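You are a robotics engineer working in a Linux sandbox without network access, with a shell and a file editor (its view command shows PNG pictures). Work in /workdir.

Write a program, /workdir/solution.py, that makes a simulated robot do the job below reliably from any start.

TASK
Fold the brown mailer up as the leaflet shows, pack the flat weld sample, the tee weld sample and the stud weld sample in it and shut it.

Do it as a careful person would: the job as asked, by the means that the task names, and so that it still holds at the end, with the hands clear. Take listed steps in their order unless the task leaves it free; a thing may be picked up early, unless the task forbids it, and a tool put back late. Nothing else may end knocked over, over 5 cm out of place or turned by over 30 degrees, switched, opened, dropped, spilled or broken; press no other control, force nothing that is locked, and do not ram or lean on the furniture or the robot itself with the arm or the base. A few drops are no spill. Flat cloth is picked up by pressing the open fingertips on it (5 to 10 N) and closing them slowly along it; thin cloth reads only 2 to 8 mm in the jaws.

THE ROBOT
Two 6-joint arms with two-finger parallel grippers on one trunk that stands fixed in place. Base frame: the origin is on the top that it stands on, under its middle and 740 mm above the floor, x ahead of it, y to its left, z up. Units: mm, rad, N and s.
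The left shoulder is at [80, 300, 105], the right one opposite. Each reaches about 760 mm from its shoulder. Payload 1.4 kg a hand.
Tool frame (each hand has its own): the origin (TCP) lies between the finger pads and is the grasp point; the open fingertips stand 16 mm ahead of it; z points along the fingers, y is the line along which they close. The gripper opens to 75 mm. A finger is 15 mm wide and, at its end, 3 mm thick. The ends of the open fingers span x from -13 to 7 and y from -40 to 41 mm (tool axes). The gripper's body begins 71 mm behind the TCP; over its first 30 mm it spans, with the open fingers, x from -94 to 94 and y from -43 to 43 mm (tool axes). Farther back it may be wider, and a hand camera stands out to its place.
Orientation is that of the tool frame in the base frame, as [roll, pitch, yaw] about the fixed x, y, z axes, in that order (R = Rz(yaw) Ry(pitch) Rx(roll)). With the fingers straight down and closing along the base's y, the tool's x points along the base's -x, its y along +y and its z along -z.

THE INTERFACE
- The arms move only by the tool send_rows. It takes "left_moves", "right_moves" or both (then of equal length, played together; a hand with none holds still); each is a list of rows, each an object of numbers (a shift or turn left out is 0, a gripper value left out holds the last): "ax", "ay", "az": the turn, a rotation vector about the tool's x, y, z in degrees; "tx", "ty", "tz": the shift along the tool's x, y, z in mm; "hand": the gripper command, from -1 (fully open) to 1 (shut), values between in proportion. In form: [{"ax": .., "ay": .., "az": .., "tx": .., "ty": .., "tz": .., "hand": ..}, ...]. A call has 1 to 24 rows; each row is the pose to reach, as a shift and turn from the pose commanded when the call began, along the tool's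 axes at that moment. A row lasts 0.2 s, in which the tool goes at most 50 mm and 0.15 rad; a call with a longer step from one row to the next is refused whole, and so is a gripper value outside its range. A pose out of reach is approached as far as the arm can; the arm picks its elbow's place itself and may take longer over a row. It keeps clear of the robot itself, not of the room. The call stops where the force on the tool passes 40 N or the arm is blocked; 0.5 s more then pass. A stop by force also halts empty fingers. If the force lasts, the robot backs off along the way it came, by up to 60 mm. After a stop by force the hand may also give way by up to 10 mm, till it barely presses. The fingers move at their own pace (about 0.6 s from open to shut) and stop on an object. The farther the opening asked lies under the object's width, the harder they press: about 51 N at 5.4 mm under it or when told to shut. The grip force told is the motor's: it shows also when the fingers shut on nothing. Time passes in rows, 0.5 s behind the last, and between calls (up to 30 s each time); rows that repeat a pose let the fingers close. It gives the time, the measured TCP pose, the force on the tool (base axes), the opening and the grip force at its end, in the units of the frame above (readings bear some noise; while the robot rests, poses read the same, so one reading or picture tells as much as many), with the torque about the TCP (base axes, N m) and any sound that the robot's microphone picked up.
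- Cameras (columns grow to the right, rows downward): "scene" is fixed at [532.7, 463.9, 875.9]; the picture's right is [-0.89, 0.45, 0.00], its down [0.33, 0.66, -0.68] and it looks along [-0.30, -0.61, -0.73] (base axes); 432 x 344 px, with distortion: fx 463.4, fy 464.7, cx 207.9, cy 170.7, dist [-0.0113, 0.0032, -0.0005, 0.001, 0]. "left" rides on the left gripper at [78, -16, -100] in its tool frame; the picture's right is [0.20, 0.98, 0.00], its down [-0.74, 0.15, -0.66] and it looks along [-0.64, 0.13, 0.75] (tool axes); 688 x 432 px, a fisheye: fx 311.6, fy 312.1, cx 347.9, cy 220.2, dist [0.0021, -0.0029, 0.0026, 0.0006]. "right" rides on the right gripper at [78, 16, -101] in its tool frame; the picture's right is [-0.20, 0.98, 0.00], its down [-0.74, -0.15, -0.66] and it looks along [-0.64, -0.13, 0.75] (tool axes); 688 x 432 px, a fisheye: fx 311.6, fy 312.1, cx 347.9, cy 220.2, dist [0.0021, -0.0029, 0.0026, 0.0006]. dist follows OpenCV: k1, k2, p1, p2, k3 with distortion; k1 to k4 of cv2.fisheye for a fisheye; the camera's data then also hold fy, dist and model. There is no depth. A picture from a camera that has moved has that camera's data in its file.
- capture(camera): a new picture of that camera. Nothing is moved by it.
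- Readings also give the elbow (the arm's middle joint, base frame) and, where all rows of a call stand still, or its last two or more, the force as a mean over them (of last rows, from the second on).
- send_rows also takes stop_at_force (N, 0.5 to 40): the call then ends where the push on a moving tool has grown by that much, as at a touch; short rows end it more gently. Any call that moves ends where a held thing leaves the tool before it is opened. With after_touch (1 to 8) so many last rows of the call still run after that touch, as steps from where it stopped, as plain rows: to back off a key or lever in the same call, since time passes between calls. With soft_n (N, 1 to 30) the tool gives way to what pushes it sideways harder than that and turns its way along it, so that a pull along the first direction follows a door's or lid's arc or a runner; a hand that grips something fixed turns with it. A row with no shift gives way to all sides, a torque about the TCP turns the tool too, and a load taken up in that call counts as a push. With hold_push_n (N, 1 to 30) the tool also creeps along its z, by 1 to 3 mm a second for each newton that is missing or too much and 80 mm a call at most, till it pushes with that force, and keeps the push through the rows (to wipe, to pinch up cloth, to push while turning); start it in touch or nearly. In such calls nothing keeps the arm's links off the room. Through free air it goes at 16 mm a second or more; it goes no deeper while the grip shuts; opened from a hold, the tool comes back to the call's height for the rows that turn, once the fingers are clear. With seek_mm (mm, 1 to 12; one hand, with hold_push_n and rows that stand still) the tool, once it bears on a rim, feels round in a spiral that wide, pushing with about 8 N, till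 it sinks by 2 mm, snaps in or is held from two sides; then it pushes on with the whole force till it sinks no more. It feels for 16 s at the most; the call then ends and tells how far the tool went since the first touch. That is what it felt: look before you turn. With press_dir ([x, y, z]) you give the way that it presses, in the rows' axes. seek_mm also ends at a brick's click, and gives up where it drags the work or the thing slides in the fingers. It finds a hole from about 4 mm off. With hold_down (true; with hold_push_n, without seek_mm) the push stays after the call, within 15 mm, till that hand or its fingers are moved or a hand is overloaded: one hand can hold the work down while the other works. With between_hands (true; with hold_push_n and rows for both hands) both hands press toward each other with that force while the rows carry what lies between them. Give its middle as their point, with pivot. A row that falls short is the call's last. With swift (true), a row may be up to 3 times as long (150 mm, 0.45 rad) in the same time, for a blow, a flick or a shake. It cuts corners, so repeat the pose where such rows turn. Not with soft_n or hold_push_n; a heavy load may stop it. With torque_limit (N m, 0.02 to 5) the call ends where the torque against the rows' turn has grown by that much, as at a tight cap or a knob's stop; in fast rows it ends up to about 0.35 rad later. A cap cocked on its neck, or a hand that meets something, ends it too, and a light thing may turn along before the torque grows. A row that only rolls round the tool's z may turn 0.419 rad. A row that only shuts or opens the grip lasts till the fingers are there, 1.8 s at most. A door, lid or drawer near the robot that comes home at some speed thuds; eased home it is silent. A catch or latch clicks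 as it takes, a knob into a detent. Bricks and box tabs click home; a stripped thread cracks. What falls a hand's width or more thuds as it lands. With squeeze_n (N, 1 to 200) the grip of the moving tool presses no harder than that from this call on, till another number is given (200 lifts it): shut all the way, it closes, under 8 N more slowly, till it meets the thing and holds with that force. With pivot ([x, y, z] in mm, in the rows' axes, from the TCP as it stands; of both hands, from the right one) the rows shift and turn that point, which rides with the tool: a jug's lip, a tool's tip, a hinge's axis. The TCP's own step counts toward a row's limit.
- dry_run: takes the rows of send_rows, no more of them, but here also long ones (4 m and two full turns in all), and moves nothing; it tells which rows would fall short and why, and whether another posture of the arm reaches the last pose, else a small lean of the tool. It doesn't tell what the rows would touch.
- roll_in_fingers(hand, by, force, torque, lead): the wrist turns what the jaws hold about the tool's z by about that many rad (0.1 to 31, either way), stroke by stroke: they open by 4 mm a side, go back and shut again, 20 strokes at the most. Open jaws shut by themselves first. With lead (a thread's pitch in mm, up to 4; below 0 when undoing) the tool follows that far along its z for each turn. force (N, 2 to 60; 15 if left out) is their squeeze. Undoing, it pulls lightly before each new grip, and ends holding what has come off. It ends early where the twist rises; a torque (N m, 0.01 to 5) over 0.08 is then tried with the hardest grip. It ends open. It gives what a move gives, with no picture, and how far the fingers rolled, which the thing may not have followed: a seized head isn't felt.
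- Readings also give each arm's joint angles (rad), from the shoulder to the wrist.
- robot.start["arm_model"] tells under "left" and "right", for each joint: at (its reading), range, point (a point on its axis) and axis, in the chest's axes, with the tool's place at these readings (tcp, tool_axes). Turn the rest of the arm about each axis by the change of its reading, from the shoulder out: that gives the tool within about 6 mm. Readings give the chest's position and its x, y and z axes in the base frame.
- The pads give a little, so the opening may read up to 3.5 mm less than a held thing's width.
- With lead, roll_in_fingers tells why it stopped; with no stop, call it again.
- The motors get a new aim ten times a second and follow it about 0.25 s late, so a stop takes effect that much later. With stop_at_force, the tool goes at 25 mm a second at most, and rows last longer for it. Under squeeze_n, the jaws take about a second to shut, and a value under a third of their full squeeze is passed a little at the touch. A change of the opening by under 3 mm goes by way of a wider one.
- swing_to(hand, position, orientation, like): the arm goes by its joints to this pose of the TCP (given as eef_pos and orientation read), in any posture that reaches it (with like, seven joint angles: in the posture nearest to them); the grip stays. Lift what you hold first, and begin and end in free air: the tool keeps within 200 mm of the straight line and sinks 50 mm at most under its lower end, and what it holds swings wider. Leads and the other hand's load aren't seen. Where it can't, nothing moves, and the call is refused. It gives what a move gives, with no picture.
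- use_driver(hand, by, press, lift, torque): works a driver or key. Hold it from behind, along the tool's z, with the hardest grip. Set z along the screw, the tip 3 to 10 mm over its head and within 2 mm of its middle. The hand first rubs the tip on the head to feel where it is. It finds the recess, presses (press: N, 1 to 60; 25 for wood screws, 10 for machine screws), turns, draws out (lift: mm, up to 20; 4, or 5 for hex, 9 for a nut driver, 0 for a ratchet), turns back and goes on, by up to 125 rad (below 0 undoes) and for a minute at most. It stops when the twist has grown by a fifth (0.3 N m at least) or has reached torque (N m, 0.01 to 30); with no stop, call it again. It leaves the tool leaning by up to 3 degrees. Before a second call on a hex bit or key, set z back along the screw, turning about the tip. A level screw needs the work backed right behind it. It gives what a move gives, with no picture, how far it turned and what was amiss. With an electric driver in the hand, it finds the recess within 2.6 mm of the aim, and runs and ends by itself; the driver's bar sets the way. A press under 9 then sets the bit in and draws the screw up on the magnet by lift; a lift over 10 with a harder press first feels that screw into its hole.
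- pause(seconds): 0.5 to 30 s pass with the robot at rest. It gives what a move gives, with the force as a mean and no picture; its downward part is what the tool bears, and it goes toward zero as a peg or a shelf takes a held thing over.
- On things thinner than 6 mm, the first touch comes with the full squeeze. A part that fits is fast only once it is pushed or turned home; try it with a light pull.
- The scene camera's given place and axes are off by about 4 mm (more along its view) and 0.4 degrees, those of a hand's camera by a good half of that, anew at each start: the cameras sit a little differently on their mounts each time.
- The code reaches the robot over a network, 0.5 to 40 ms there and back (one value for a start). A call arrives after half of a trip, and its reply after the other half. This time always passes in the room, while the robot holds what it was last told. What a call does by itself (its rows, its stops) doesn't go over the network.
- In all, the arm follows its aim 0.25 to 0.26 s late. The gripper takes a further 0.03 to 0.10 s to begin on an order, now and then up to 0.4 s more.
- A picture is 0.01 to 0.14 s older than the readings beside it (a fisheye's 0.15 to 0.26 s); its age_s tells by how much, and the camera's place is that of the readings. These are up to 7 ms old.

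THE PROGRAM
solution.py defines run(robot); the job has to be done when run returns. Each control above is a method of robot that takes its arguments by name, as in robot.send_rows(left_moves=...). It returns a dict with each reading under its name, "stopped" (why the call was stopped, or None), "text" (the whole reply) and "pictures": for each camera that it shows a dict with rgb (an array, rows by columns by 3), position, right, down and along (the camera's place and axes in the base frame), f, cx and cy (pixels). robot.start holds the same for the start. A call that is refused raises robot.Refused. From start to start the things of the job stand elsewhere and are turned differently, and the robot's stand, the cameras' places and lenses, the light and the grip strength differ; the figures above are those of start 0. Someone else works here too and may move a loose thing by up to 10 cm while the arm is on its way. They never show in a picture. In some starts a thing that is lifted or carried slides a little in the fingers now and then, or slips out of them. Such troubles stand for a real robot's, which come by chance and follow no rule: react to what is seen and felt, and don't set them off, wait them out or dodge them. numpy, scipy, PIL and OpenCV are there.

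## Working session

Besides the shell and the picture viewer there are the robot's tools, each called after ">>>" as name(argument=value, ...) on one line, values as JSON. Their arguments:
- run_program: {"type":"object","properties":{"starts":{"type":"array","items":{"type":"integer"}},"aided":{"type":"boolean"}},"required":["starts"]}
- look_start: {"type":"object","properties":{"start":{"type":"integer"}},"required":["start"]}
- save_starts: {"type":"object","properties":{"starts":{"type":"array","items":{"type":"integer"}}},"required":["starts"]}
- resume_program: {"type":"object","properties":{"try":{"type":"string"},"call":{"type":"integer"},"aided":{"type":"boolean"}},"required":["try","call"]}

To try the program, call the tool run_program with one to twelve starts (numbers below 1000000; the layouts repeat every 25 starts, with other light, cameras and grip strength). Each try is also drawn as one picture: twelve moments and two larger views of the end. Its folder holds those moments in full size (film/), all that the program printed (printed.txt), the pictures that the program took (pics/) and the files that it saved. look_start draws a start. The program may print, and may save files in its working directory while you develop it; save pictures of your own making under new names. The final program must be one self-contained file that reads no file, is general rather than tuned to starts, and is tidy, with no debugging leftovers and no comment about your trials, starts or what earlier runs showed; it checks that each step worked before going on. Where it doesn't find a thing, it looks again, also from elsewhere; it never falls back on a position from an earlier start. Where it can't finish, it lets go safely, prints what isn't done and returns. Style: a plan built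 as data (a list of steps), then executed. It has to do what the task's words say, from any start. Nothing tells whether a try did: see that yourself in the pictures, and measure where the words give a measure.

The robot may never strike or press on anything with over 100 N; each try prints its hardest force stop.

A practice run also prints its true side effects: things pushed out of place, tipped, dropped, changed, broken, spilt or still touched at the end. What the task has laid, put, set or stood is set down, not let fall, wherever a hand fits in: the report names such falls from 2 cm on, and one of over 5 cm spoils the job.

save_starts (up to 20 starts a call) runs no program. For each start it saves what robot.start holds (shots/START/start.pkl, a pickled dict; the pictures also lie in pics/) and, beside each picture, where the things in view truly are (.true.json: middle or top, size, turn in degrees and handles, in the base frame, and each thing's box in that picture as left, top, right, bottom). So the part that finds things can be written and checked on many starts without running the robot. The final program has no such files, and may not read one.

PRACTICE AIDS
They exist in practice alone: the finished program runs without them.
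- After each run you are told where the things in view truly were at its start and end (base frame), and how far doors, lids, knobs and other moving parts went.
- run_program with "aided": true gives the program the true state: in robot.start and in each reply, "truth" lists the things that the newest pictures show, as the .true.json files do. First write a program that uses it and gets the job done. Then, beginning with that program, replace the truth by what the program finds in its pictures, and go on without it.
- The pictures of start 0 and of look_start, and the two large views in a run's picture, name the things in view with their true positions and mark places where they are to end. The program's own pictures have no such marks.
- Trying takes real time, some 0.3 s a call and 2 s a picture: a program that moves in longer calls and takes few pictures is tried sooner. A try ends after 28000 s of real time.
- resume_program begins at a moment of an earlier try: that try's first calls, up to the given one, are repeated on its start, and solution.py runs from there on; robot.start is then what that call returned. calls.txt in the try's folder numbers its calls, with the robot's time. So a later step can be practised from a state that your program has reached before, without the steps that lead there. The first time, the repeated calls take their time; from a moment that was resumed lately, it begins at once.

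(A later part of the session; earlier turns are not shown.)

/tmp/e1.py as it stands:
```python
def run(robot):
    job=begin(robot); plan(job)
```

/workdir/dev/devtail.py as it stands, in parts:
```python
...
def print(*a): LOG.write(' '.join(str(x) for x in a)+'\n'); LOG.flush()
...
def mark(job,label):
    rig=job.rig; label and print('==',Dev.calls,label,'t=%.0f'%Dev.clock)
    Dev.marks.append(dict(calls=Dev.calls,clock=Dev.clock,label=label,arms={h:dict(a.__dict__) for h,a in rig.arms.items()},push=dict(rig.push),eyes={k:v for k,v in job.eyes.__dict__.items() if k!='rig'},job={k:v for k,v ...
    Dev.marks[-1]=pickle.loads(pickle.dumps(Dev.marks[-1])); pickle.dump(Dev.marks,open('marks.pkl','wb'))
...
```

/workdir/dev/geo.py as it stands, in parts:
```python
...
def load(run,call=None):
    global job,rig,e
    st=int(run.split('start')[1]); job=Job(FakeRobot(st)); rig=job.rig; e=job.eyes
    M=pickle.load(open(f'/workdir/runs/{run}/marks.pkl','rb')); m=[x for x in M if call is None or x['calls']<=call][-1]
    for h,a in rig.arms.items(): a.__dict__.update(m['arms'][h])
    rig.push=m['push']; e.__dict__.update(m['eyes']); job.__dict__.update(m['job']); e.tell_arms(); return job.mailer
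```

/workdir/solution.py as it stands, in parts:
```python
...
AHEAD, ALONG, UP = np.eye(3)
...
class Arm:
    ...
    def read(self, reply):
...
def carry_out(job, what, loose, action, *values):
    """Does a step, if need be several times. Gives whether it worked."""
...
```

>>> run_program(starts=[0,1,3,7,11,12], aided=true)

```text
start 0: the program crashed; ended at 5 s after 5 calls; force stops 0; side effects: none; picture: runs/060_start0/film.png
truly, at the start (base frame, mm): brown mailer middle [191.0, -166.0, 2.0], turned 71.0 degrees; flat weld sample middle [189.0, 89.0, 9.0], turned 157.0 degrees; brown mailer inside top [187.0, -164.0, 3.0], turned 71.0 degrees; tee weld sample middle [8.0, 102.0, 9.0], turned 55.0 degrees; stud weld sample middle [315.0, 6.0, 11.0], turned 55.0 degrees; brown mailer left front ear middle [233.0, -293.0, 2.0], turned to 0.0 degrees (shut 90.0, open 0.0); brown mailer front wall middle [268.0, -192.0, 2.0], turned to 0.0 degrees (shut 90.0, open 0.0); brown mailer right front ear middle [301.0, -90.0, 2.0], turned to 0.0 degrees (shut 90.0, open 0.0); brown mailer left outer wall middle [153.0, -279.0, 2.0], turned to 0.0 degrees (shut 90.0, open 0.0); brown mailer left wall top middle [142.0, -311.0, 2.0], turned to -0.0 degrees (shut 90.0, open 0.0); brown mailer left inner wall middle [132.0, -342.0, 2.0], turned to -0.0 degrees (shut 90.0, open 0.0); brown mailer right outer wall middle [229.0, -53.0, 2.0], turned to -0.0 degrees (shut 90.0, open 0.0); brown mailer right wall top middle [240.0, -21.0, 2.0], turned to -0.0 degrees (shut 90.0, open 0.0); brown mailer right inner wall middle [250.0, 10.0, 2.0], turned to 0.0 degrees (shut 90.0, open 0.0); brown mailer left back ear middle [80.0, -242.0, 2.0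], turned to 0.0 degrees (shut 90.0, open 0.0); brown mailer back wall middle [113.0, -140.0, 2.0], turned to -0.0 degrees (shut 90.0, open 0.0)
truly, at the end (base frame, mm): brown mailer middle [191.0, -166.0, 2.0], turned 71.0 degrees; flat weld sample middle [189.0, 89.0, 9.0], turned 157.0 degrees; brown mailer inside top [187.0, -164.0, 3.0], turned 71.0 degrees; tee weld sample middle [8.0, 102.0, 9.0], turned 55.0 degrees; stud weld sample middle [315.0, 6.0, 11.0], turned 55.0 degrees; brown mailer back wall middle [113.0, -140.0, 2.0], turned to -0.0 degrees (shut 90.0, open 0.0); brown mailer right back ear middle [149.0, -38.0, 2.0], turned to -0.0 degrees (shut 90.0, open 0.0); brown mailer right outer wall middle [229.0, -53.0, 2.0], turned to -0.0 degrees (shut 90.0, open 0.0); brown mailer right wall top middle [240.0, -21.0, 2.0], turned to -0.0 degrees (shut 90.0, open 0.0); brown mailer front wall middle [268.0, -192.0, 2.0], turned to 0.0 degrees (shut 90.0, open 0.0); brown mailer lid middle [37.0, -114.0, 2.0], turned to -0.0 degrees (shut 90.0, open 0.0); brown mailer right lid wing middle [68.0, -20.0, 2.0], turned to 0.0 degrees (shut 90.0, open 0.0); brown mailer right front ear middle [301.0, -90.0, 2.0], turned to 0.0 degrees (shut 90.0, open 0.0); brown mailer right inner wall middle [250.0, 10.0, 2.0], turned to 0.0 degrees (shut 90.0, open 0.0); brown mailer left back ear middle [80.0, -242.0, 2.0], turned to 0.0 degrees (shut 90.0, open 0.0); brown mailer left outer wall middle [153.0, -279.0, 2.0], turned to 0.0 degrees (shut 90.0, open 0.0)
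truly, parts that move: brown mailer left front ear turns from 90 (shut) to 0 (open) degrees: 0 at the start, 0 to 0 on the way, 0 at the end; brown mailer front wall turns from 90 (shut) to 0 (open) degrees: 0 at the start, 0 to 0 on the way, 0 at the end; brown mailer right front ear turns from 90 (shut) to 0 (open) degrees: 0 at the start, 0 to 0 on the way, 0 at the end; brown mailer left outer wall turns from 90 (shut) to 0 (open) degrees: 0 at the start, 0 to 0 on the way, 0 at the end; brown mailer left wall top turns from 90 (shut) to 0 (open) degrees: -0 at the start, -0 to -0 on the way, -0 at the end; brown mailer left inner wall turns from 90 (shut) to 0 (open) degrees: -0 at the start, -0 to -0 on the way, -0 at the end; brown mailer right outer wall turns from 90 (shut) to 0 (open) degrees: -0 at the start, -0 to -0 on the way, -0 at the end; brown mailer right wall top turns from 90 (shut) to 0 (open) degrees: -0 at the start, -0 to -0 on the way, -0 at the end
Traceback (most recent call last):
  File "solution.py", line 2128, in run
    job=begin(robot); plan(job)
                      ~~~~^^^^^
  File "solution.py", line 2078, in plan
    if not carry_out(job,*step): mark(job,'GAVE UP %d'%k); return False
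           ~~~~~~~~~^^^^^^^^^^^
  File "solution.py", line 1990, in carry_out
    action(job, *values)
    ~~~~~~^^^^^^^^^^^^^^
  File "solution.py", line 1320, in survey
    for seen in self.circle(hand):
                ~~~~~~~~~~~^^^^^^
  File "solution.py", line 1316, in circle
    yield self.eyes.look(hand)
          ~~~~~~~~~~~~~~^^^^^^
  File "solution.py", line 2099, in look
    print(Dev.calls,'look',cam[0],'' if ok else 'FAILED','%d/%d'%tuple(np.sum(list(s.support.values()) or [(0,0)],0)),'d',I(d),bad,changes()); mark(Dev.job,None); return ok
                                                                                                                                               ~~~~^^^^^^^^^^^^^^
  File "solution.py", line 2059, in mark
    Dev.marks[-1]=pickle.loads(pickle.dumps(Dev.marks[-1])); pickle.dump(Dev.marks,open('marks.pkl','wb'))
                               ~~~~~~~~~~~~^^^^^^^^^^^^^^^
_pickle.PicklingError: Can't pickle <class '<run_path>.View'>: import of module '<run_path>' failed

start 1: the program crashed; ended at 4 s after 5 calls; force stops 0; side effects: none; picture: runs/060_start1/film.png
truly, at the start (base frame, mm): brown mailer middle [223.0, -222.0, 2.0], turned 63.0 degrees; flat weld sample middle [294.0, 95.0, 9.0], turned -63.0 degrees; brown mailer inside top [219.0, -220.0, 3.0], turned 63.0 degrees; tee weld sample middle [208.0, 31.0, 9.0], turned 153.0 degrees; stud weld sample middle [87.0, -75.0, 14.0], turned 94.0 degrees; brown mailer front wall middle [296.0, -258.0, 2.0], turned to -0.0 degrees (shut 90.0, open 0.0); brown mailer right front ear middle [343.0, -162.0, 2.0], turned to -0.0 degrees (shut 90.0, open 0.0); brown mailer left front ear middle [247.0, -354.0, 2.0], turned to -0.0 degrees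 (shut 90.0, open 0.0); brown mailer right outer wall middle [276.0, -115.0, 2.0], turned to 0.0 degrees (shut 90.0, open 0.0); brown mailer left outer wall middle [170.0, -328.0, 2.0], turned to -0.0 degrees (shut 90.0, open 0.0); brown mailer right wall top middle [291.0, -85.0, 2.0], turned to -0.0 degrees (shut 90.0, open 0.0); brown mailer left wall top middle [154.0, -359.0, 2.0], turned to -0.0 degrees (shut 90.0, open 0.0); brown mailer right inner wall middle [306.0, -56.0, 2.0], turned to -0.0 degrees (shut 90.0, open 0.0); brown mailer back wall middle [149.0, -185.0, 2.0], turned to -0.0 degrees (shut 90.0, open 0.0); brown mailer left inner wall middle [140.0, -388.0, 2.0], turned to -0.0 degrees (shut 90.0, open 0.0); brown mailer right back ear middle [199.0, -90.0, 2.0], turned to 0.0 degrees (shut 90.0, open 0.0)
truly, at the end (base frame, mm): brown mailer middle [223.0, -222.0, 2.0], turned 63.0 degrees; flat weld sample middle [294.0, 95.0, 9.0], turned -63.0 degrees; brown mailer inside top [219.0, -220.0, 3.0], turned 63.0 degrees; tee weld sample middle [208.0, 31.0, 9.0], turned 153.0 degrees; stud weld sample middle [87.0, -75.0, 14.0], turned 94.0 degrees; brown mailer right outer wall middle [276.0, -115.0, 2.0], turned to 0.0 degrees (shut 90.0, open 0.0); brown mailer right back ear middle [199.0, -90.0, 2.0], turned to 0.0 degrees (shut 90.0, open 0.0); brown mailer back wall middle [149.0, -185.0, 2.0], turned to -0.0 degrees (shut 90.0, open 0.0); brown mailer right wall top middle [291.0, -85.0, 2.0], turned to -0.0 degrees (shut 90.0, open 0.0); brown mailer right front ear middle [343.0, -162.0, 2.0], turned to -0.0 degrees (shut 90.0, open 0.0); brown mailer front wall middle [296.0, -258.0, 2.0], turned to -0.0 degrees (shut 90.0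, open 0.0); brown mailer right inner wall middle [306.0, -56.0, 2.0], turned to -0.0 degrees (shut 90.0, open 0.0); brown mailer right lid wing middle [122.0, -61.0, 2.0], turned to 0.0 degrees (shut 90.0, open 0.0); brown mailer lid middle [77.0, -149.0, 2.0], turned to -0.0 degrees (shut 90.0, open 0.0); brown mailer left back ear middle [103.0, -282.0, 2.0], turned to 0.0 degrees (shut 90.0, open 0.0); brown mailer left outer wall middle [170.0, -328.0, 2.0], turned to -0.0 degrees (shut 90.0, open 0.0)
truly, parts that move: brown mailer front wall turns from 90 (shut) to 0 (open) degrees: -0 at the start, -0 to -0 on the way, -0 at the end; brown mailer right front ear turns from 90 (shut) to 0 (open) degrees: -0 at the start, -0 to -0 on the way, -0 at the end; brown mailer left front ear turns from 90 (shut) to 0 (open) degrees: -0 at the start, -0 to -0 on the way, -0 at the end; brown mailer right outer wall turns from 90 (shut) to 0 (open) degrees: 0 at the start, 0 to 0 on the way, 0 at the end; brown mailer left outer wall turns from 90 (shut) to 0 (open) degrees: -0 at the start, -0 to -0 on the way, -0 at the end; brown mailer right wall top turns from 90 (shut) to 0 (open) degrees: -0 at the start, -0 to -0 on the way, -0 at the end; brown mailer left wall top turns from 90 (shut) to 0 (open) degrees: -0 at the start, -0 to -0 on the way, -0 at the end; brown mailer right inner wall turns from 90 (shut) to 0 (open) degrees: -0 at the start, -0 to -0 on the way, -0 at the end
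Traceback (most recent call last):
  File "solution.py", line 2128, in run
    job=begin(robot); plan(job)
                      ~~~~^^^^^
  File "solution.py", line 2078, in plan
    if not carry_out(job,*step): mark(job,'GAVE UP %d'%k); return False
           ~~~~~~~~~^^^^^^^^^^^
  File "solution.py", line 1990, in carry_out
    action(job, *values)
    ~~~~~~^^^^^^^^^^^^^^
  File "solution.py", line 1320, in survey
    for seen in self.circle(hand):
                ~~~~~~~~~~~^^^^^^
  File "solution.py", line 1316, in circle
    yield self.eyes.look(hand)
          ~~~~~~~~~~~~~~^^^^^^
  File "solution.py", line 2099, in look
    print(Dev.calls,'look',cam[0],'' if ok else 'FAILED','%d/%d'%tuple(np.sum(list(s.support.values()) or [(0,0)],0)),'d',I(d),bad,changes()); mark(Dev.job,None); return ok
                                                                                                                                               ~~~~^^^^^^^^^^^^^^
  File "solution.py", line 2059, in mark
    Dev.marks[-1]=pickle.loads(pickle.dumps(Dev.marks[-1])); pickle.dump(Dev.marks,open('marks.pkl','wb'))
                               ~~~~~~~~~~~~^^^^^^^^^^^^^^^
_pickle.PicklingError: Can't pickle <class '<run_path>.View'>: import of module '<run_path>' failed

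start 3: the program crashed; ended at 5 s after 5 calls; force stops 0; side effects: none; picture: runs/060_start3/film.png
truly, at the start (base frame, mm): brown mailer middle [223.0, -50.0, 2.0], turned 75.0 degrees; flat weld sample middle [326.0, 233.0, 9.0], turned 83.0 degrees; brown mailer inside top [219.0, -49.0, 3.0], turned 75.0 degrees; tee weld sample middle [134.0, 122.0, 9.0], turned -169.0 degrees; stud weld sample middle [-3.0, 135.0, 11.0], turned 159.0 degrees; brown mailer left front ear middle [274.0, -174.0, 2.0], turned to -0.0 degrees (shut 90.0, open 0.0); brown mailer right inner wall middle [271.0, 130.0, 2.0], turned to -0.0 degrees (shut 90.0, open 0.0); brown mailer right wall top middle [262.0, 98.0, 2.0], turned to -0.0 degrees (shut 90.0, open 0.0); brown mailer left inner wall middle [176.0, -229.0, 2.0], turned to -0.0 degrees (shut 90.0, open 0.0); brown mailer left wall top middle [184.0, -198.0, 2.0], turned to -0.0 degrees (shut 90.0, open 0.0); brown mailer left outer wall middle [193.0, -165.0, 2.0], turned to -0.0 degrees (shut 90.0, open 0.0); brown mailer front wall middle [302.0, -71.0, 2.0], turned to 0.0 degrees (shut 90.0, open 0.0); brown mailer right front ear middle [328.0, 34.0, 2.0], turned to -0.0 degrees (shut 90.0, open 0.0); brown mailer right outer wall middle [253.0, 65.0, 2.0], turned to -0.0 degrees (shut 90.0, open 0.0); brown mailer right back ear middle [173.0, 75.0, 2.0], turned to 0.0 degrees (shut 90.0, open 0.0); brown mailer left back ear middle [118.0, -133.0, 2.0], turned to 0.0 degrees (shut 90.0, open 0.0)
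truly, at the end (base frame, mm): brown mailer middle [223.0, -50.0, 2.0], turned 75.0 degrees; flat weld sample middle [326.0, 233.0, 9.0], turned 83.0 degrees; brown mailer inside top [219.0, -49.0, 3.0], turned 75.0 degrees; tee weld sample middle [134.0, 122.0, 9.0], turned -169.0 degrees; stud weld sample middle [-3.0, 135.0, 11.0], turned 159.0 degrees; brown mailer left back ear middle [118.0, -133.0, 2.0], turned to 0.0 degrees (shut 90.0, open 0.0); brown mailer left outer wall middle [193.0, -165.0, 2.0], turned to -0.0 degrees (shut 90.0, open 0.0); brown mailer back wall middle [144.0, -29.0, 2.0], turned to -0.0 degrees (shut 90.0, open 0.0); brown mailer left wall top middle [184.0, -198.0, 2.0], turned to -0.0 degrees (shut 90.0, open 0.0); brown mailer left lid wing middle [41.0, -104.0, 2.0], turned to 0.0 degrees (shut 90.0, open 0.0); brown mailer left inner wall middle [176.0, -229.0, 2.0], turned to -0.0 degrees (shut 90.0, open 0.0); brown mailer lid middle [66.0, -8.0, 2.0], turned to -0.0 degrees (shut 90.0, open 0.0); brown mailer left front ear middle [274.0, -174.0, 2.0], turned to -0.0 degrees (shut 90.0, open 0.0); brown mailer front wall middle [302.0, -71.0, 2.0], turned to 0.0 degrees (shut 90.0, open 0.0); brown mailer right back ear middle [173.0, 75.0, 2.0], turned to 0.0 degrees (shut 90.0, open 0.0); brown mailer right inner wall middle [271.0, 130.0, 2.0], turned to -0.0 degrees (shut 90.0, open 0.0)
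truly, parts that move: brown mailer left front ear turns from 90 (shut) to 0 (open) degrees: -0 at the start, -0 to -0 on the way, -0 at the end; brown mailer right inner wall turns from 90 (shut) to 0 (open) degrees: -0 at the start, -0 to -0 on the way, -0 at the end; brown mailer right wall top turns from 90 (shut) to 0 (open) degrees: -0 at the start, -0 to -0 on the way, -0 at the end; brown mailer left inner wall turns from 90 (shut) to 0 (open) degrees: -0 at the start, -0 to -0 on the way, -0 at the end; brown mailer left wall top turns from 90 (shut) to 0 (open) degrees: -0 at the start, -0 to -0 on the way, -0 at the end; brown mailer left outer wall turns from 90 (shut) to 0 (open) degrees: -0 at the start, -0 to -0 on the way, -0 at the end; brown mailer front wall turns from 90 (shut) to 0 (open) degrees: 0 at the start, 0 to 0 on the way, 0 at the end; brown mailer right front ear turns from 90 (shut) to 0 (open) degrees: -0 at the start, -0 to -0 on the way, -0 at the end
Traceback (most recent call last):
  File "solution.py", line 2128, in run
    job=begin(robot); plan(job)
                      ~~~~^^^^^
  File "solution.py", line 2078, in plan
    if not carry_out(job,*step): mark(job,'GAVE UP %d'%k); return False
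           ~~~~~~~~~^^^^^^^^^^^
  File "solution.py", line 1990, in carry_out
    action(job, *values)
    ~~~~~~^^^^^^^^^^^^^^
  File "solution.py", line 1320, in survey
    for seen in self.circle(hand):
                ~~~~~~~~~~~^^^^^^
  File "solution.py", line 1316, in circle
    yield self.eyes.look(hand)
          ~~~~~~~~~~~~~~^^^^^^
  File "solution.py", line 2099, in look
    print(Dev.calls,'look',cam[0],'' if ok else 'FAILED','%d/%d'%tuple(np.sum(list(s.support.values()) or [(0,0)],0)),'d',I(d),bad,changes()); mark(Dev.job,None); return ok
                                                                                                                                               ~~~~^^^^^^^^^^^^^^
  File "solution.py", line 2059, in mark
    Dev.marks[-1]=pickle.loads(pickle.dumps(Dev.marks[-1])); pickle.dump(Dev.marks,open('marks.pkl','wb'))
                               ~~~~~~~~~~~~^^^^^^^^^^^^^^^
_pickle.PicklingError: Can't pickle <class '<run_path>.View'>: import of module '<run_path>' failed

start 7: the program crashed; ended at 10 s after 7 calls; force stops 0; side effects: none; picture: runs/060_start7/film.png
truly, at the start (base frame, mm): brown mailer middle [179.0, 184.0, 2.0], turned 84.0 degrees; flat weld sample middle [72.0, 652.0, 9.0], turned 50.0 degrees; brown mailer inside top [175.0, 185.0, 3.0], turned 84.0 degrees; tee weld sample middle [169.0, 505.0, 9.0], turned -8.0 degrees; stud weld sample middle [65.0, 526.0, 11.0], turned 175.0 degrees; brown mailer right front ear middle [271.0, 282.0, 2.0], turned to -0.0 degrees (shut 90.0, open 0.0); brown mailer front wall middle [260.0, 175.0, 2.0], turned to 0.0 degrees (shut 90.0, open 0.0); brown mailer right outer wall middle [192.0, 303.0, 2.0], turned to -0.0 degrees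 (shut 90.0, open 0.0); brown mailer right wall top middle [195.0, 336.0, 2.0], turned to -0.0 degrees (shut 90.0, open 0.0); brown mailer right inner wall middle [199.0, 369.0, 2.0], turned to -0.0 degrees (shut 90.0, open 0.0); brown mailer left front ear middle [247.0, 69.0, 2.0], turned to -0.0 degrees (shut 90.0, open 0.0); brown mailer right back ear middle [110.0, 300.0, 2.0], turned to 0.0 degrees (shut 90.0, open 0.0); brown mailer back wall middle [97.0, 193.0, 2.0], turned to -0.0 degrees (shut 90.0, open 0.0); brown mailer left outer wall middle [166.0, 66.0, 2.0], turned to -0.0 degrees (shut 90.0, open 0.0); brown mailer left wall top middle [162.0, 32.0, 2.0], turned to -0.0 degrees (shut 90.0, open 0.0); brown mailer right lid wing middle [28.0, 301.0, 2.0], turned to 0.0 degrees (shut 90.0, open 0.0)
truly, at the end (base frame, mm): brown mailer middle [179.0, 184.0, 2.0], turned 84.0 degrees; flat weld sample middle [72.0, 652.0, 9.0], turned 50.0 degrees; brown mailer inside top [175.0, 185.0, 3.0], turned 84.0 degrees; tee weld sample middle [169.0, 505.0, 9.0], turned -8.0 degrees; stud weld sample middle [65.0, 526.0, 11.0], turned 175.0 degrees; brown mailer left back ear middle [87.0, 86.0, 2.0], turned to 0.0 degrees (shut 90.0, open 0.0); brown mailer left outer wall middle [166.0, 66.0, 2.0], turned to -0.0 degrees (shut 90.0, open 0.0); brown mailer left wall top middle [162.0, 32.0, 2.0], turned to -0.0 degrees (shut 90.0, open 0.0); brown mailer back wall middle [97.0, 193.0, 2.0], turned to -0.0 degrees (shut 90.0, open 0.0); brown mailer left inner wall middle [159.0, 0.0, 2.0], turned to -0.0 degrees (shut 90.0, open 0.0); brown mailer left lid wing middle [7.0, 103.0, 2.0], turned to 0.0 degrees (shut 90.0, open 0.0); brown mailer left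 front ear middle [247.0, 69.0, 2.0], turned to -0.0 degrees (shut 90.0, open 0.0); brown mailer lid middle [17.0, 202.0, 2.0], turned to -0.0 degrees (shut 90.0, open 0.0); brown mailer front wall middle [260.0, 175.0, 2.0], turned to 0.0 degrees (shut 90.0, open 0.0); brown mailer right back ear middle [110.0, 300.0, 2.0], turned to 0.0 degrees (shut 90.0, open 0.0); brown mailer right outer wall middle [192.0, 303.0, 2.0], turned to -0.0 degrees (shut 90.0, open 0.0)
truly, parts that move: brown mailer right front ear turns from 90 (shut) to 0 (open) degrees: -0 at the start, -0 to -0 on the way, -0 at the end; brown mailer front wall turns from 90 (shut) to 0 (open) degrees: 0 at the start, 0 to 0 on the way, 0 at the end; brown mailer right outer wall turns from 90 (shut) to 0 (open) degrees: -0 at the start, -0 to -0 on the way, -0 at the end; brown mailer right wall top turns from 90 (shut) to 0 (open) degrees: -0 at the start, -0 to -0 on the way, -0 at the end; brown mailer right inner wall turns from 90 (shut) to 0 (open) degrees: -0 at the start, -0 to -0 on the way, -0 at the end; brown mailer left front ear turns from 90 (shut) to 0 (open) degrees: -0 at the start, -0 to -0 on the way, -0 at the end; brown mailer right back ear turns from 90 (shut) to 0 (open) degrees: 0 at the start, 0 to 0 on the way, 0 at the end; brown mailer back wall turns from 90 (shut) to 0 (open) degrees: -0 at the start, -0 to -0 on the way, -0 at the end
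Traceback (most recent call last):
  File "solution.py", line 2128, in run
    job=begin(robot); plan(job)
                      ~~~~^^^^^
  File "solution.py", line 2078, in plan
    if not carry_out(job,*step): mark(job,'GAVE UP %d'%k); return False
           ~~~~~~~~~^^^^^^^^^^^
  File "solution.py", line 1990, in carry_out
    action(job, *values)
    ~~~~~~^^^^^^^^^^^^^^
  File "solution.py", line 1320, in survey
    for seen in self.circle(hand):
                ~~~~~~~~~~~^^^^^^
  File "solution.py", line 1316, in circle
    yield self.eyes.look(hand)
          ~~~~~~~~~~~~~~^^^^^^
  File "solution.py", line 2099, in look
    print(Dev.calls,'look',cam[0],'' if ok else 'FAILED','%d/%d'%tuple(np.sum(list(s.support.values()) or [(0,0)],0)),'d',I(d),bad,changes()); mark(Dev.job,None); return ok
                                                                                                                                               ~~~~^^^^^^^^^^^^^^
  File "solution.py", line 2059, in mark
    Dev.marks[-1]=pickle.loads(pickle.dumps(Dev.marks[-1])); pickle.dump(Dev.marks,open('marks.pkl','wb'))
                               ~~~~~~~~~~~~^^^^^^^^^^^^^^^
_pickle.PicklingError: Can't pickle <class '<run_path>.View'>: import of module '<run_path>' failed

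start 11: the program crashed; ended at 5 s after 5 calls; force stops 0; side effects: none; picture: runs/060_start11/film.png
truly, at the start (base frame, mm): brown mailer middle [199.0, -210.0, 2.0], turned 92.0 degrees; flat weld sample middle [139.0, 166.0, 9.0], turned -70.0 degrees; brown mailer inside top [195.0, -210.0, 3.0], turned 92.0 degrees; tee weld sample middle [262.0, 158.0, 9.0], turned 128.0 degrees; stud weld sample middle [-3.0, 146.0, 11.0], turned -93.0 degrees; brown mailer left front ear middle [284.0, -314.0, 2.0], turned to -0.0 degrees (shut 90.0, open 0.0); brown mailer front wall middle [281.0, -207.0, 2.0], turned to 0.0 degrees (shut 90.0, open 0.0); brown mailer left outer wall middle [204.0, -329.0, 2.0], turned to -0.0 degrees (shut 90.0, open 0.0); brown mailer left wall top middle [206.0, -363.0, 2.0], turned to -0.0 degrees (shut 90.0, open 0.0); brown mailer left inner wall middle [207.0, -396.0, 2.0], turned to -0.0 degrees (shut 90.0, open 0.0); brown mailer right front ear middle [275.0, -99.0, 2.0], turned to -0.0 degrees (shut 90.0, open 0.0); brown mailer left back ear middle [123.0, -321.0, 2.0], turned to 0.0 degrees (shut 90.0, open 0.0); brown mailer right outer wall middle [194.0, -91.0, 2.0], turned to -0.0 degrees (shut 90.0, open 0.0); brown mailer back wall middle [117.0, -214.0, 2.0], turned to -0.0 degrees (shut 90.0, open 0.0); brown mailer left lid wing middle [41.0, -316.0, 2.0], turned to 0.0 degrees (shut 90.0, open 0.0); brown mailer lid middle [37.0, -217.0, 2.0], turned to -0.0 degrees (shut 90.0, open 0.0)
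truly, at the end (base frame, mm): brown mailer middle [199.0, -210.0, 2.0], turned 92.0 degrees; flat weld sample middle [139.0, 166.0, 9.0], turned -70.0 degrees; brown mailer inside top [195.0, -210.0, 3.0], turned 92.0 degrees; tee weld sample middle [262.0, 158.0, 9.0], turned 128.0 degrees; stud weld sample middle [-3.0, 146.0, 11.0], turned -93.0 degrees; brown mailer front wall middle [281.0, -207.0, 2.0], turned to 0.0 degrees (shut 90.0, open 0.0); brown mailer right front ear middle [275.0, -99.0, 2.0], turned to -0.0 degrees (shut 90.0, open 0.0); brown mailer right outer wall middle [194.0, -91.0, 2.0], turned to -0.0 degrees (shut 90.0, open 0.0); brown mailer right wall top middle [193.0, -57.0, 2.0], turned to -0.0 degrees (shut 90.0, open 0.0); brown mailer back wall middle [117.0, -214.0, 2.0], turned to -0.0 degrees (shut 90.0, open 0.0); brown mailer right back ear middle [114.0, -106.0, 2.0], turned to 0.0 degrees (shut 90.0, open 0.0); brown mailer right inner wall middle [192.0, -24.0, 2.0], turned to -0.0 degrees (shut 90.0, open 0.0); brown mailer left front ear middle [284.0, -314.0, 2.0], turned to -0.0 degrees (shut 90.0, open 0.0); brown mailer left outer wall middle [204.0, -329.0, 2.0], turned to -0.0 degrees (shut 90.0, open 0.0); brown mailer left back ear middle [123.0, -321.0, 2.0], turned to 0.0 degrees (shut 90.0, open 0.0); brown mailer left wall top middle [206.0, -363.0, 2.0], turned to -0.0 degrees (shut 90.0, open 0.0)
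truly, parts that move: brown mailer left front ear turns from 90 (shut) to 0 (open) degrees: -0 at the start, -0 to -0 on the way, -0 at the end; brown mailer front wall turns from 90 (shut) to 0 (open) degrees: 0 at the start, 0 to 0 on the way, 0 at the end; brown mailer left outer wall turns from 90 (shut) to 0 (open) degrees: -0 at the start, -0 to -0 on the way, -0 at the end; brown mailer left wall top turns from 90 (shut) to 0 (open) degrees: -0 at the start, -0 to -0 on the way, -0 at the end; brown mailer left inner wall turns from 90 (shut) to 0 (open) degrees: -0 at the start, -0 to -0 on the way, -0 at the end; brown mailer right front ear turns from 90 (shut) to 0 (open) degrees: -0 at the start, -0 to -0 on the way, -0 at the end; brown mailer left back ear turns from 90 (shut) to 0 (open) degrees: 0 at the start, 0 to 0 on the way, 0 at the end; brown mailer right outer wall turns from 90 (shut) to 0 (open) degrees: -0 at the start, -0 to -0 on the way, -0 at the end
Traceback (most recent call last):
  File "solution.py", line 2128, in run
    job=begin(robot); plan(job)
                      ~~~~^^^^^
  File "solution.py", line 2078, in plan
    if not carry_out(job,*step): mark(job,'GAVE UP %d'%k); return False
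           ~~~~~~~~~^^^^^^^^^^^
  File "solution.py", line 1990, in carry_out
    action(job, *values)
    ~~~~~~^^^^^^^^^^^^^^
  File "solution.py", line 1320, in survey
    for seen in self.circle(hand):
                ~~~~~~~~~~~^^^^^^
  File "solution.py", line 1316, in circle
    yield self.eyes.look(hand)
          ~~~~~~~~~~~~~~^^^^^^
  File "solution.py", line 2099, in look
    print(Dev.calls,'look',cam[0],'' if ok else 'FAILED','%d/%d'%tuple(np.sum(list(s.support.values()) or [(0,0)],0)),'d',I(d),bad,changes()); mark(Dev.job,None); return ok
                                                                                                                                               ~~~~^^^^^^^^^^^^^^
  File "solution.py", line 2059, in mark
    Dev.marks[-1]=pickle.loads(pickle.dumps(Dev.marks[-1])); pickle.dump(Dev.marks,open('marks.pkl','wb'))
                               ~~~~~~~~~~~~^^^^^^^^^^^^^^^
_pickle.PicklingError: Can't pickle <class '<run_path>.View'>: import of module '<run_path>' failed

start 12: the program crashed; ended at 5 s after 5 calls; force stops 0; side effects: none; picture: runs/060_start12/film.png
truly, at the start (base frame, mm): brown mailer middle [176.0, -178.0, 2.0], turned 82.0 degrees; flat weld sample middle [379.0, -15.0, 9.0], turned 112.0 degrees; brown mailer inside top [172.0, -178.0, 3.0], turned 82.0 degrees; tee weld sample middle [337.0, 97.0, 9.0], turned -83.0 degrees; stud weld sample middle [108.0, 84.0, 11.0], turned -141.0 degrees; brown mailer left front ear middle [241.0, -296.0, 2.0], turned to -0.0 degrees (shut 90.0, open 0.0); brown mailer front wall middle [256.0, -189.0, 2.0], turned to 0.0 degrees (shut 90.0, open 0.0); brown mailer left outer wall middle [159.0, -296.0, 2.0], turned to -0.0 degrees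 (shut 90.0, open 0.0); brown mailer left wall top middle [155.0, -330.0, 2.0], turned to -0.0 degrees (shut 90.0, open 0.0); brown mailer right front ear middle [270.0, -83.0, 2.0], turned to -0.0 degrees (shut 90.0, open 0.0); brown mailer left inner wall middle [150.0, -362.0, 2.0], turned to -0.0 degrees (shut 90.0, open 0.0); brown mailer right outer wall middle [192.0, -60.0, 2.0], turned to -0.0 degrees (shut 90.0, open 0.0); brown mailer left back ear middle [81.0, -274.0, 2.0], turned to 0.0 degrees (shut 90.0, open 0.0); brown mailer back wall middle [94.0, -167.0, 2.0], turned to -0.0 degrees (shut 90.0, open 0.0); brown mailer right wall top middle [196.0, -27.0, 2.0], turned to -0.0 degrees (shut 90.0, open 0.0); brown mailer right inner wall middle [201.0, 6.0, 2.0], turned to -0.0 degrees (shut 90.0, open 0.0)
truly, at the end (base frame, mm): brown mailer middle [176.0, -178.0, 2.0], turned 82.0 degrees; flat weld sample middle [379.0, -15.0, 9.0], turned 112.0 degrees; brown mailer inside top [172.0, -178.0, 3.0], turned 82.0 degrees; tee weld sample middle [337.0, 97.0, 9.0], turned -83.0 degrees; stud weld sample middle [108.0, 84.0, 11.0], turned -141.0 degrees; brown mailer right outer wall middle [192.0, -60.0, 2.0], turned to -0.0 degrees (shut 90.0, open 0.0); brown mailer right back ear middle [110.0, -61.0, 2.0], turned to 0.0 degrees (shut 90.0, open 0.0); brown mailer right wall top middle [196.0, -27.0, 2.0], turned to -0.0 degrees (shut 90.0, open 0.0); brown mailer back wall middle [94.0, -167.0, 2.0], turned to -0.0 degrees (shut 90.0, open 0.0); brown mailer right front ear middle [270.0, -83.0, 2.0], turned to -0.0 degrees (shut 90.0, open 0.0); brown mailer front wall middle [256.0, -189.0, 2.0], turned to 0.0 degrees (shut 90.0, open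 0.0); brown mailer right inner wall middle [201.0, 6.0, 2.0], turned to -0.0 degrees (shut 90.0, open 0.0); brown mailer right lid wing middle [28.0, -58.0, 2.0], turned to 0.0 degrees (shut 90.0, open 0.0); brown mailer lid middle [15.0, -156.0, 2.0], turned to -0.0 degrees (shut 90.0, open 0.0); brown mailer left outer wall middle [159.0, -296.0, 2.0], turned to -0.0 degrees (shut 90.0, open 0.0); brown mailer left back ear middle [81.0, -274.0, 2.0], turned to 0.0 degrees (shut 90.0, open 0.0)
truly, parts that move: brown mailer left front ear turns from 90 (shut) to 0 (open) degrees: -0 at the start, -0 to -0 on the way, -0 at the end; brown mailer front wall turns from 90 (shut) to 0 (open) degrees: 0 at the start, 0 to 0 on the way, 0 at the end; brown mailer left outer wall turns from 90 (shut) to 0 (open) degrees: -0 at the start, -0 to -0 on the way, -0 at the end; brown mailer left wall top turns from 90 (shut) to 0 (open) degrees: -0 at the start, -0 to -0 on the way, -0 at the end; brown mailer right front ear turns from 90 (shut) to 0 (open) degrees: -0 at the start, -0 to -0 on the way, -0 at the end; brown mailer left inner wall turns from 90 (shut) to 0 (open) degrees: -0 at the start, -0 to -0 on the way, -0 at the end; brown mailer right outer wall turns from 90 (shut) to 0 (open) degrees: -0 at the start, -0 to -0 on the way, -0 at the end; brown mailer left back ear turns from 90 (shut) to 0 (open) degrees: 0 at the start, 0 to 0 on the way, 0 at the end
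Traceback (most recent call last):
  File "solution.py", line 2128, in run
    job=begin(robot); plan(job)
                      ~~~~^^^^^
  File "solution.py", line 2078, in plan
    if not carry_out(job,*step): mark(job,'GAVE UP %d'%k); return False
           ~~~~~~~~~^^^^^^^^^^^
  File "solution.py", line 1990, in carry_out
    action(job, *values)
    ~~~~~~^^^^^^^^^^^^^^
  File "solution.py", line 1320, in survey
    for seen in self.circle(hand):
                ~~~~~~~~~~~^^^^^^
  File "solution.py", line 1316, in circle
    yield self.eyes.look(hand)
          ~~~~~~~~~~~~~~^^^^^^
  File "solution.py", line 2099, in look
    print(Dev.calls,'look',cam[0],'' if ok else 'FAILED','%d/%d'%tuple(np.sum(list(s.support.values()) or [(0,0)],0)),'d',I(d),bad,changes()); mark(Dev.job,None); return ok
                                                                                                                                               ~~~~^^^^^^^^^^^^^^
  File "solution.py", line 2059, in mark
    Dev.marks[-1]=pickle.loads(pickle.dumps(Dev.marks[-1])); pickle.dump(Dev.marks,open('marks.pkl','wb'))
                               ~~~~~~~~~~~~^^^^^^^^^^^^^^^
_pickle.PicklingError: Can't pickle <class '<run_path>.View'>: import of module '<run_path>' failed
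```

```bash
cd /workdir; python3 - <<'E'
p='dev/devtail.py'; s=open(p).read()
s=s.replace("job.eyes.__dict__.items() if k!='rig'}","job.eyes.__dict__.items() if k not in('rig','last')}")
s=s.replace("""        if not carry_out(job,*step): mark(job,'GAVE UP %d'%k); return False
""","""        try: ok=carry_out(job,*step)
        except Exception:
            import traceback; print('TROUBLE CRASH',traceback.format_exc()); ok=False
        if not ok: mark(job,'GAVE UP %d'%k); return False
""")
open(p,'w').write(s)
E
sed -i "s/^def mark(job,label): print(Dev.calls/_mark=G['mark']\ndef mark(job,label): print(Dev.calls/" dev/fake2
dev/mk2 < /tmp/e1.py; cat > /tmp/t.py <<'E'
import runpy,pickle,os,sys
os.chdir('/tmp/fake')
G=runpy.run_path('/workdir/solution.py')
class R:
    start=pickle.load(open('/workdir/shots/3/start.pkl','rb'))
job=G['begin'](R()); job.eyes.last=(G['View'](R.start['pictures']['left']),1); G['mark'](job,'x'); print('ok')
E
python3 /tmp/t.py
```

```text
ok
```

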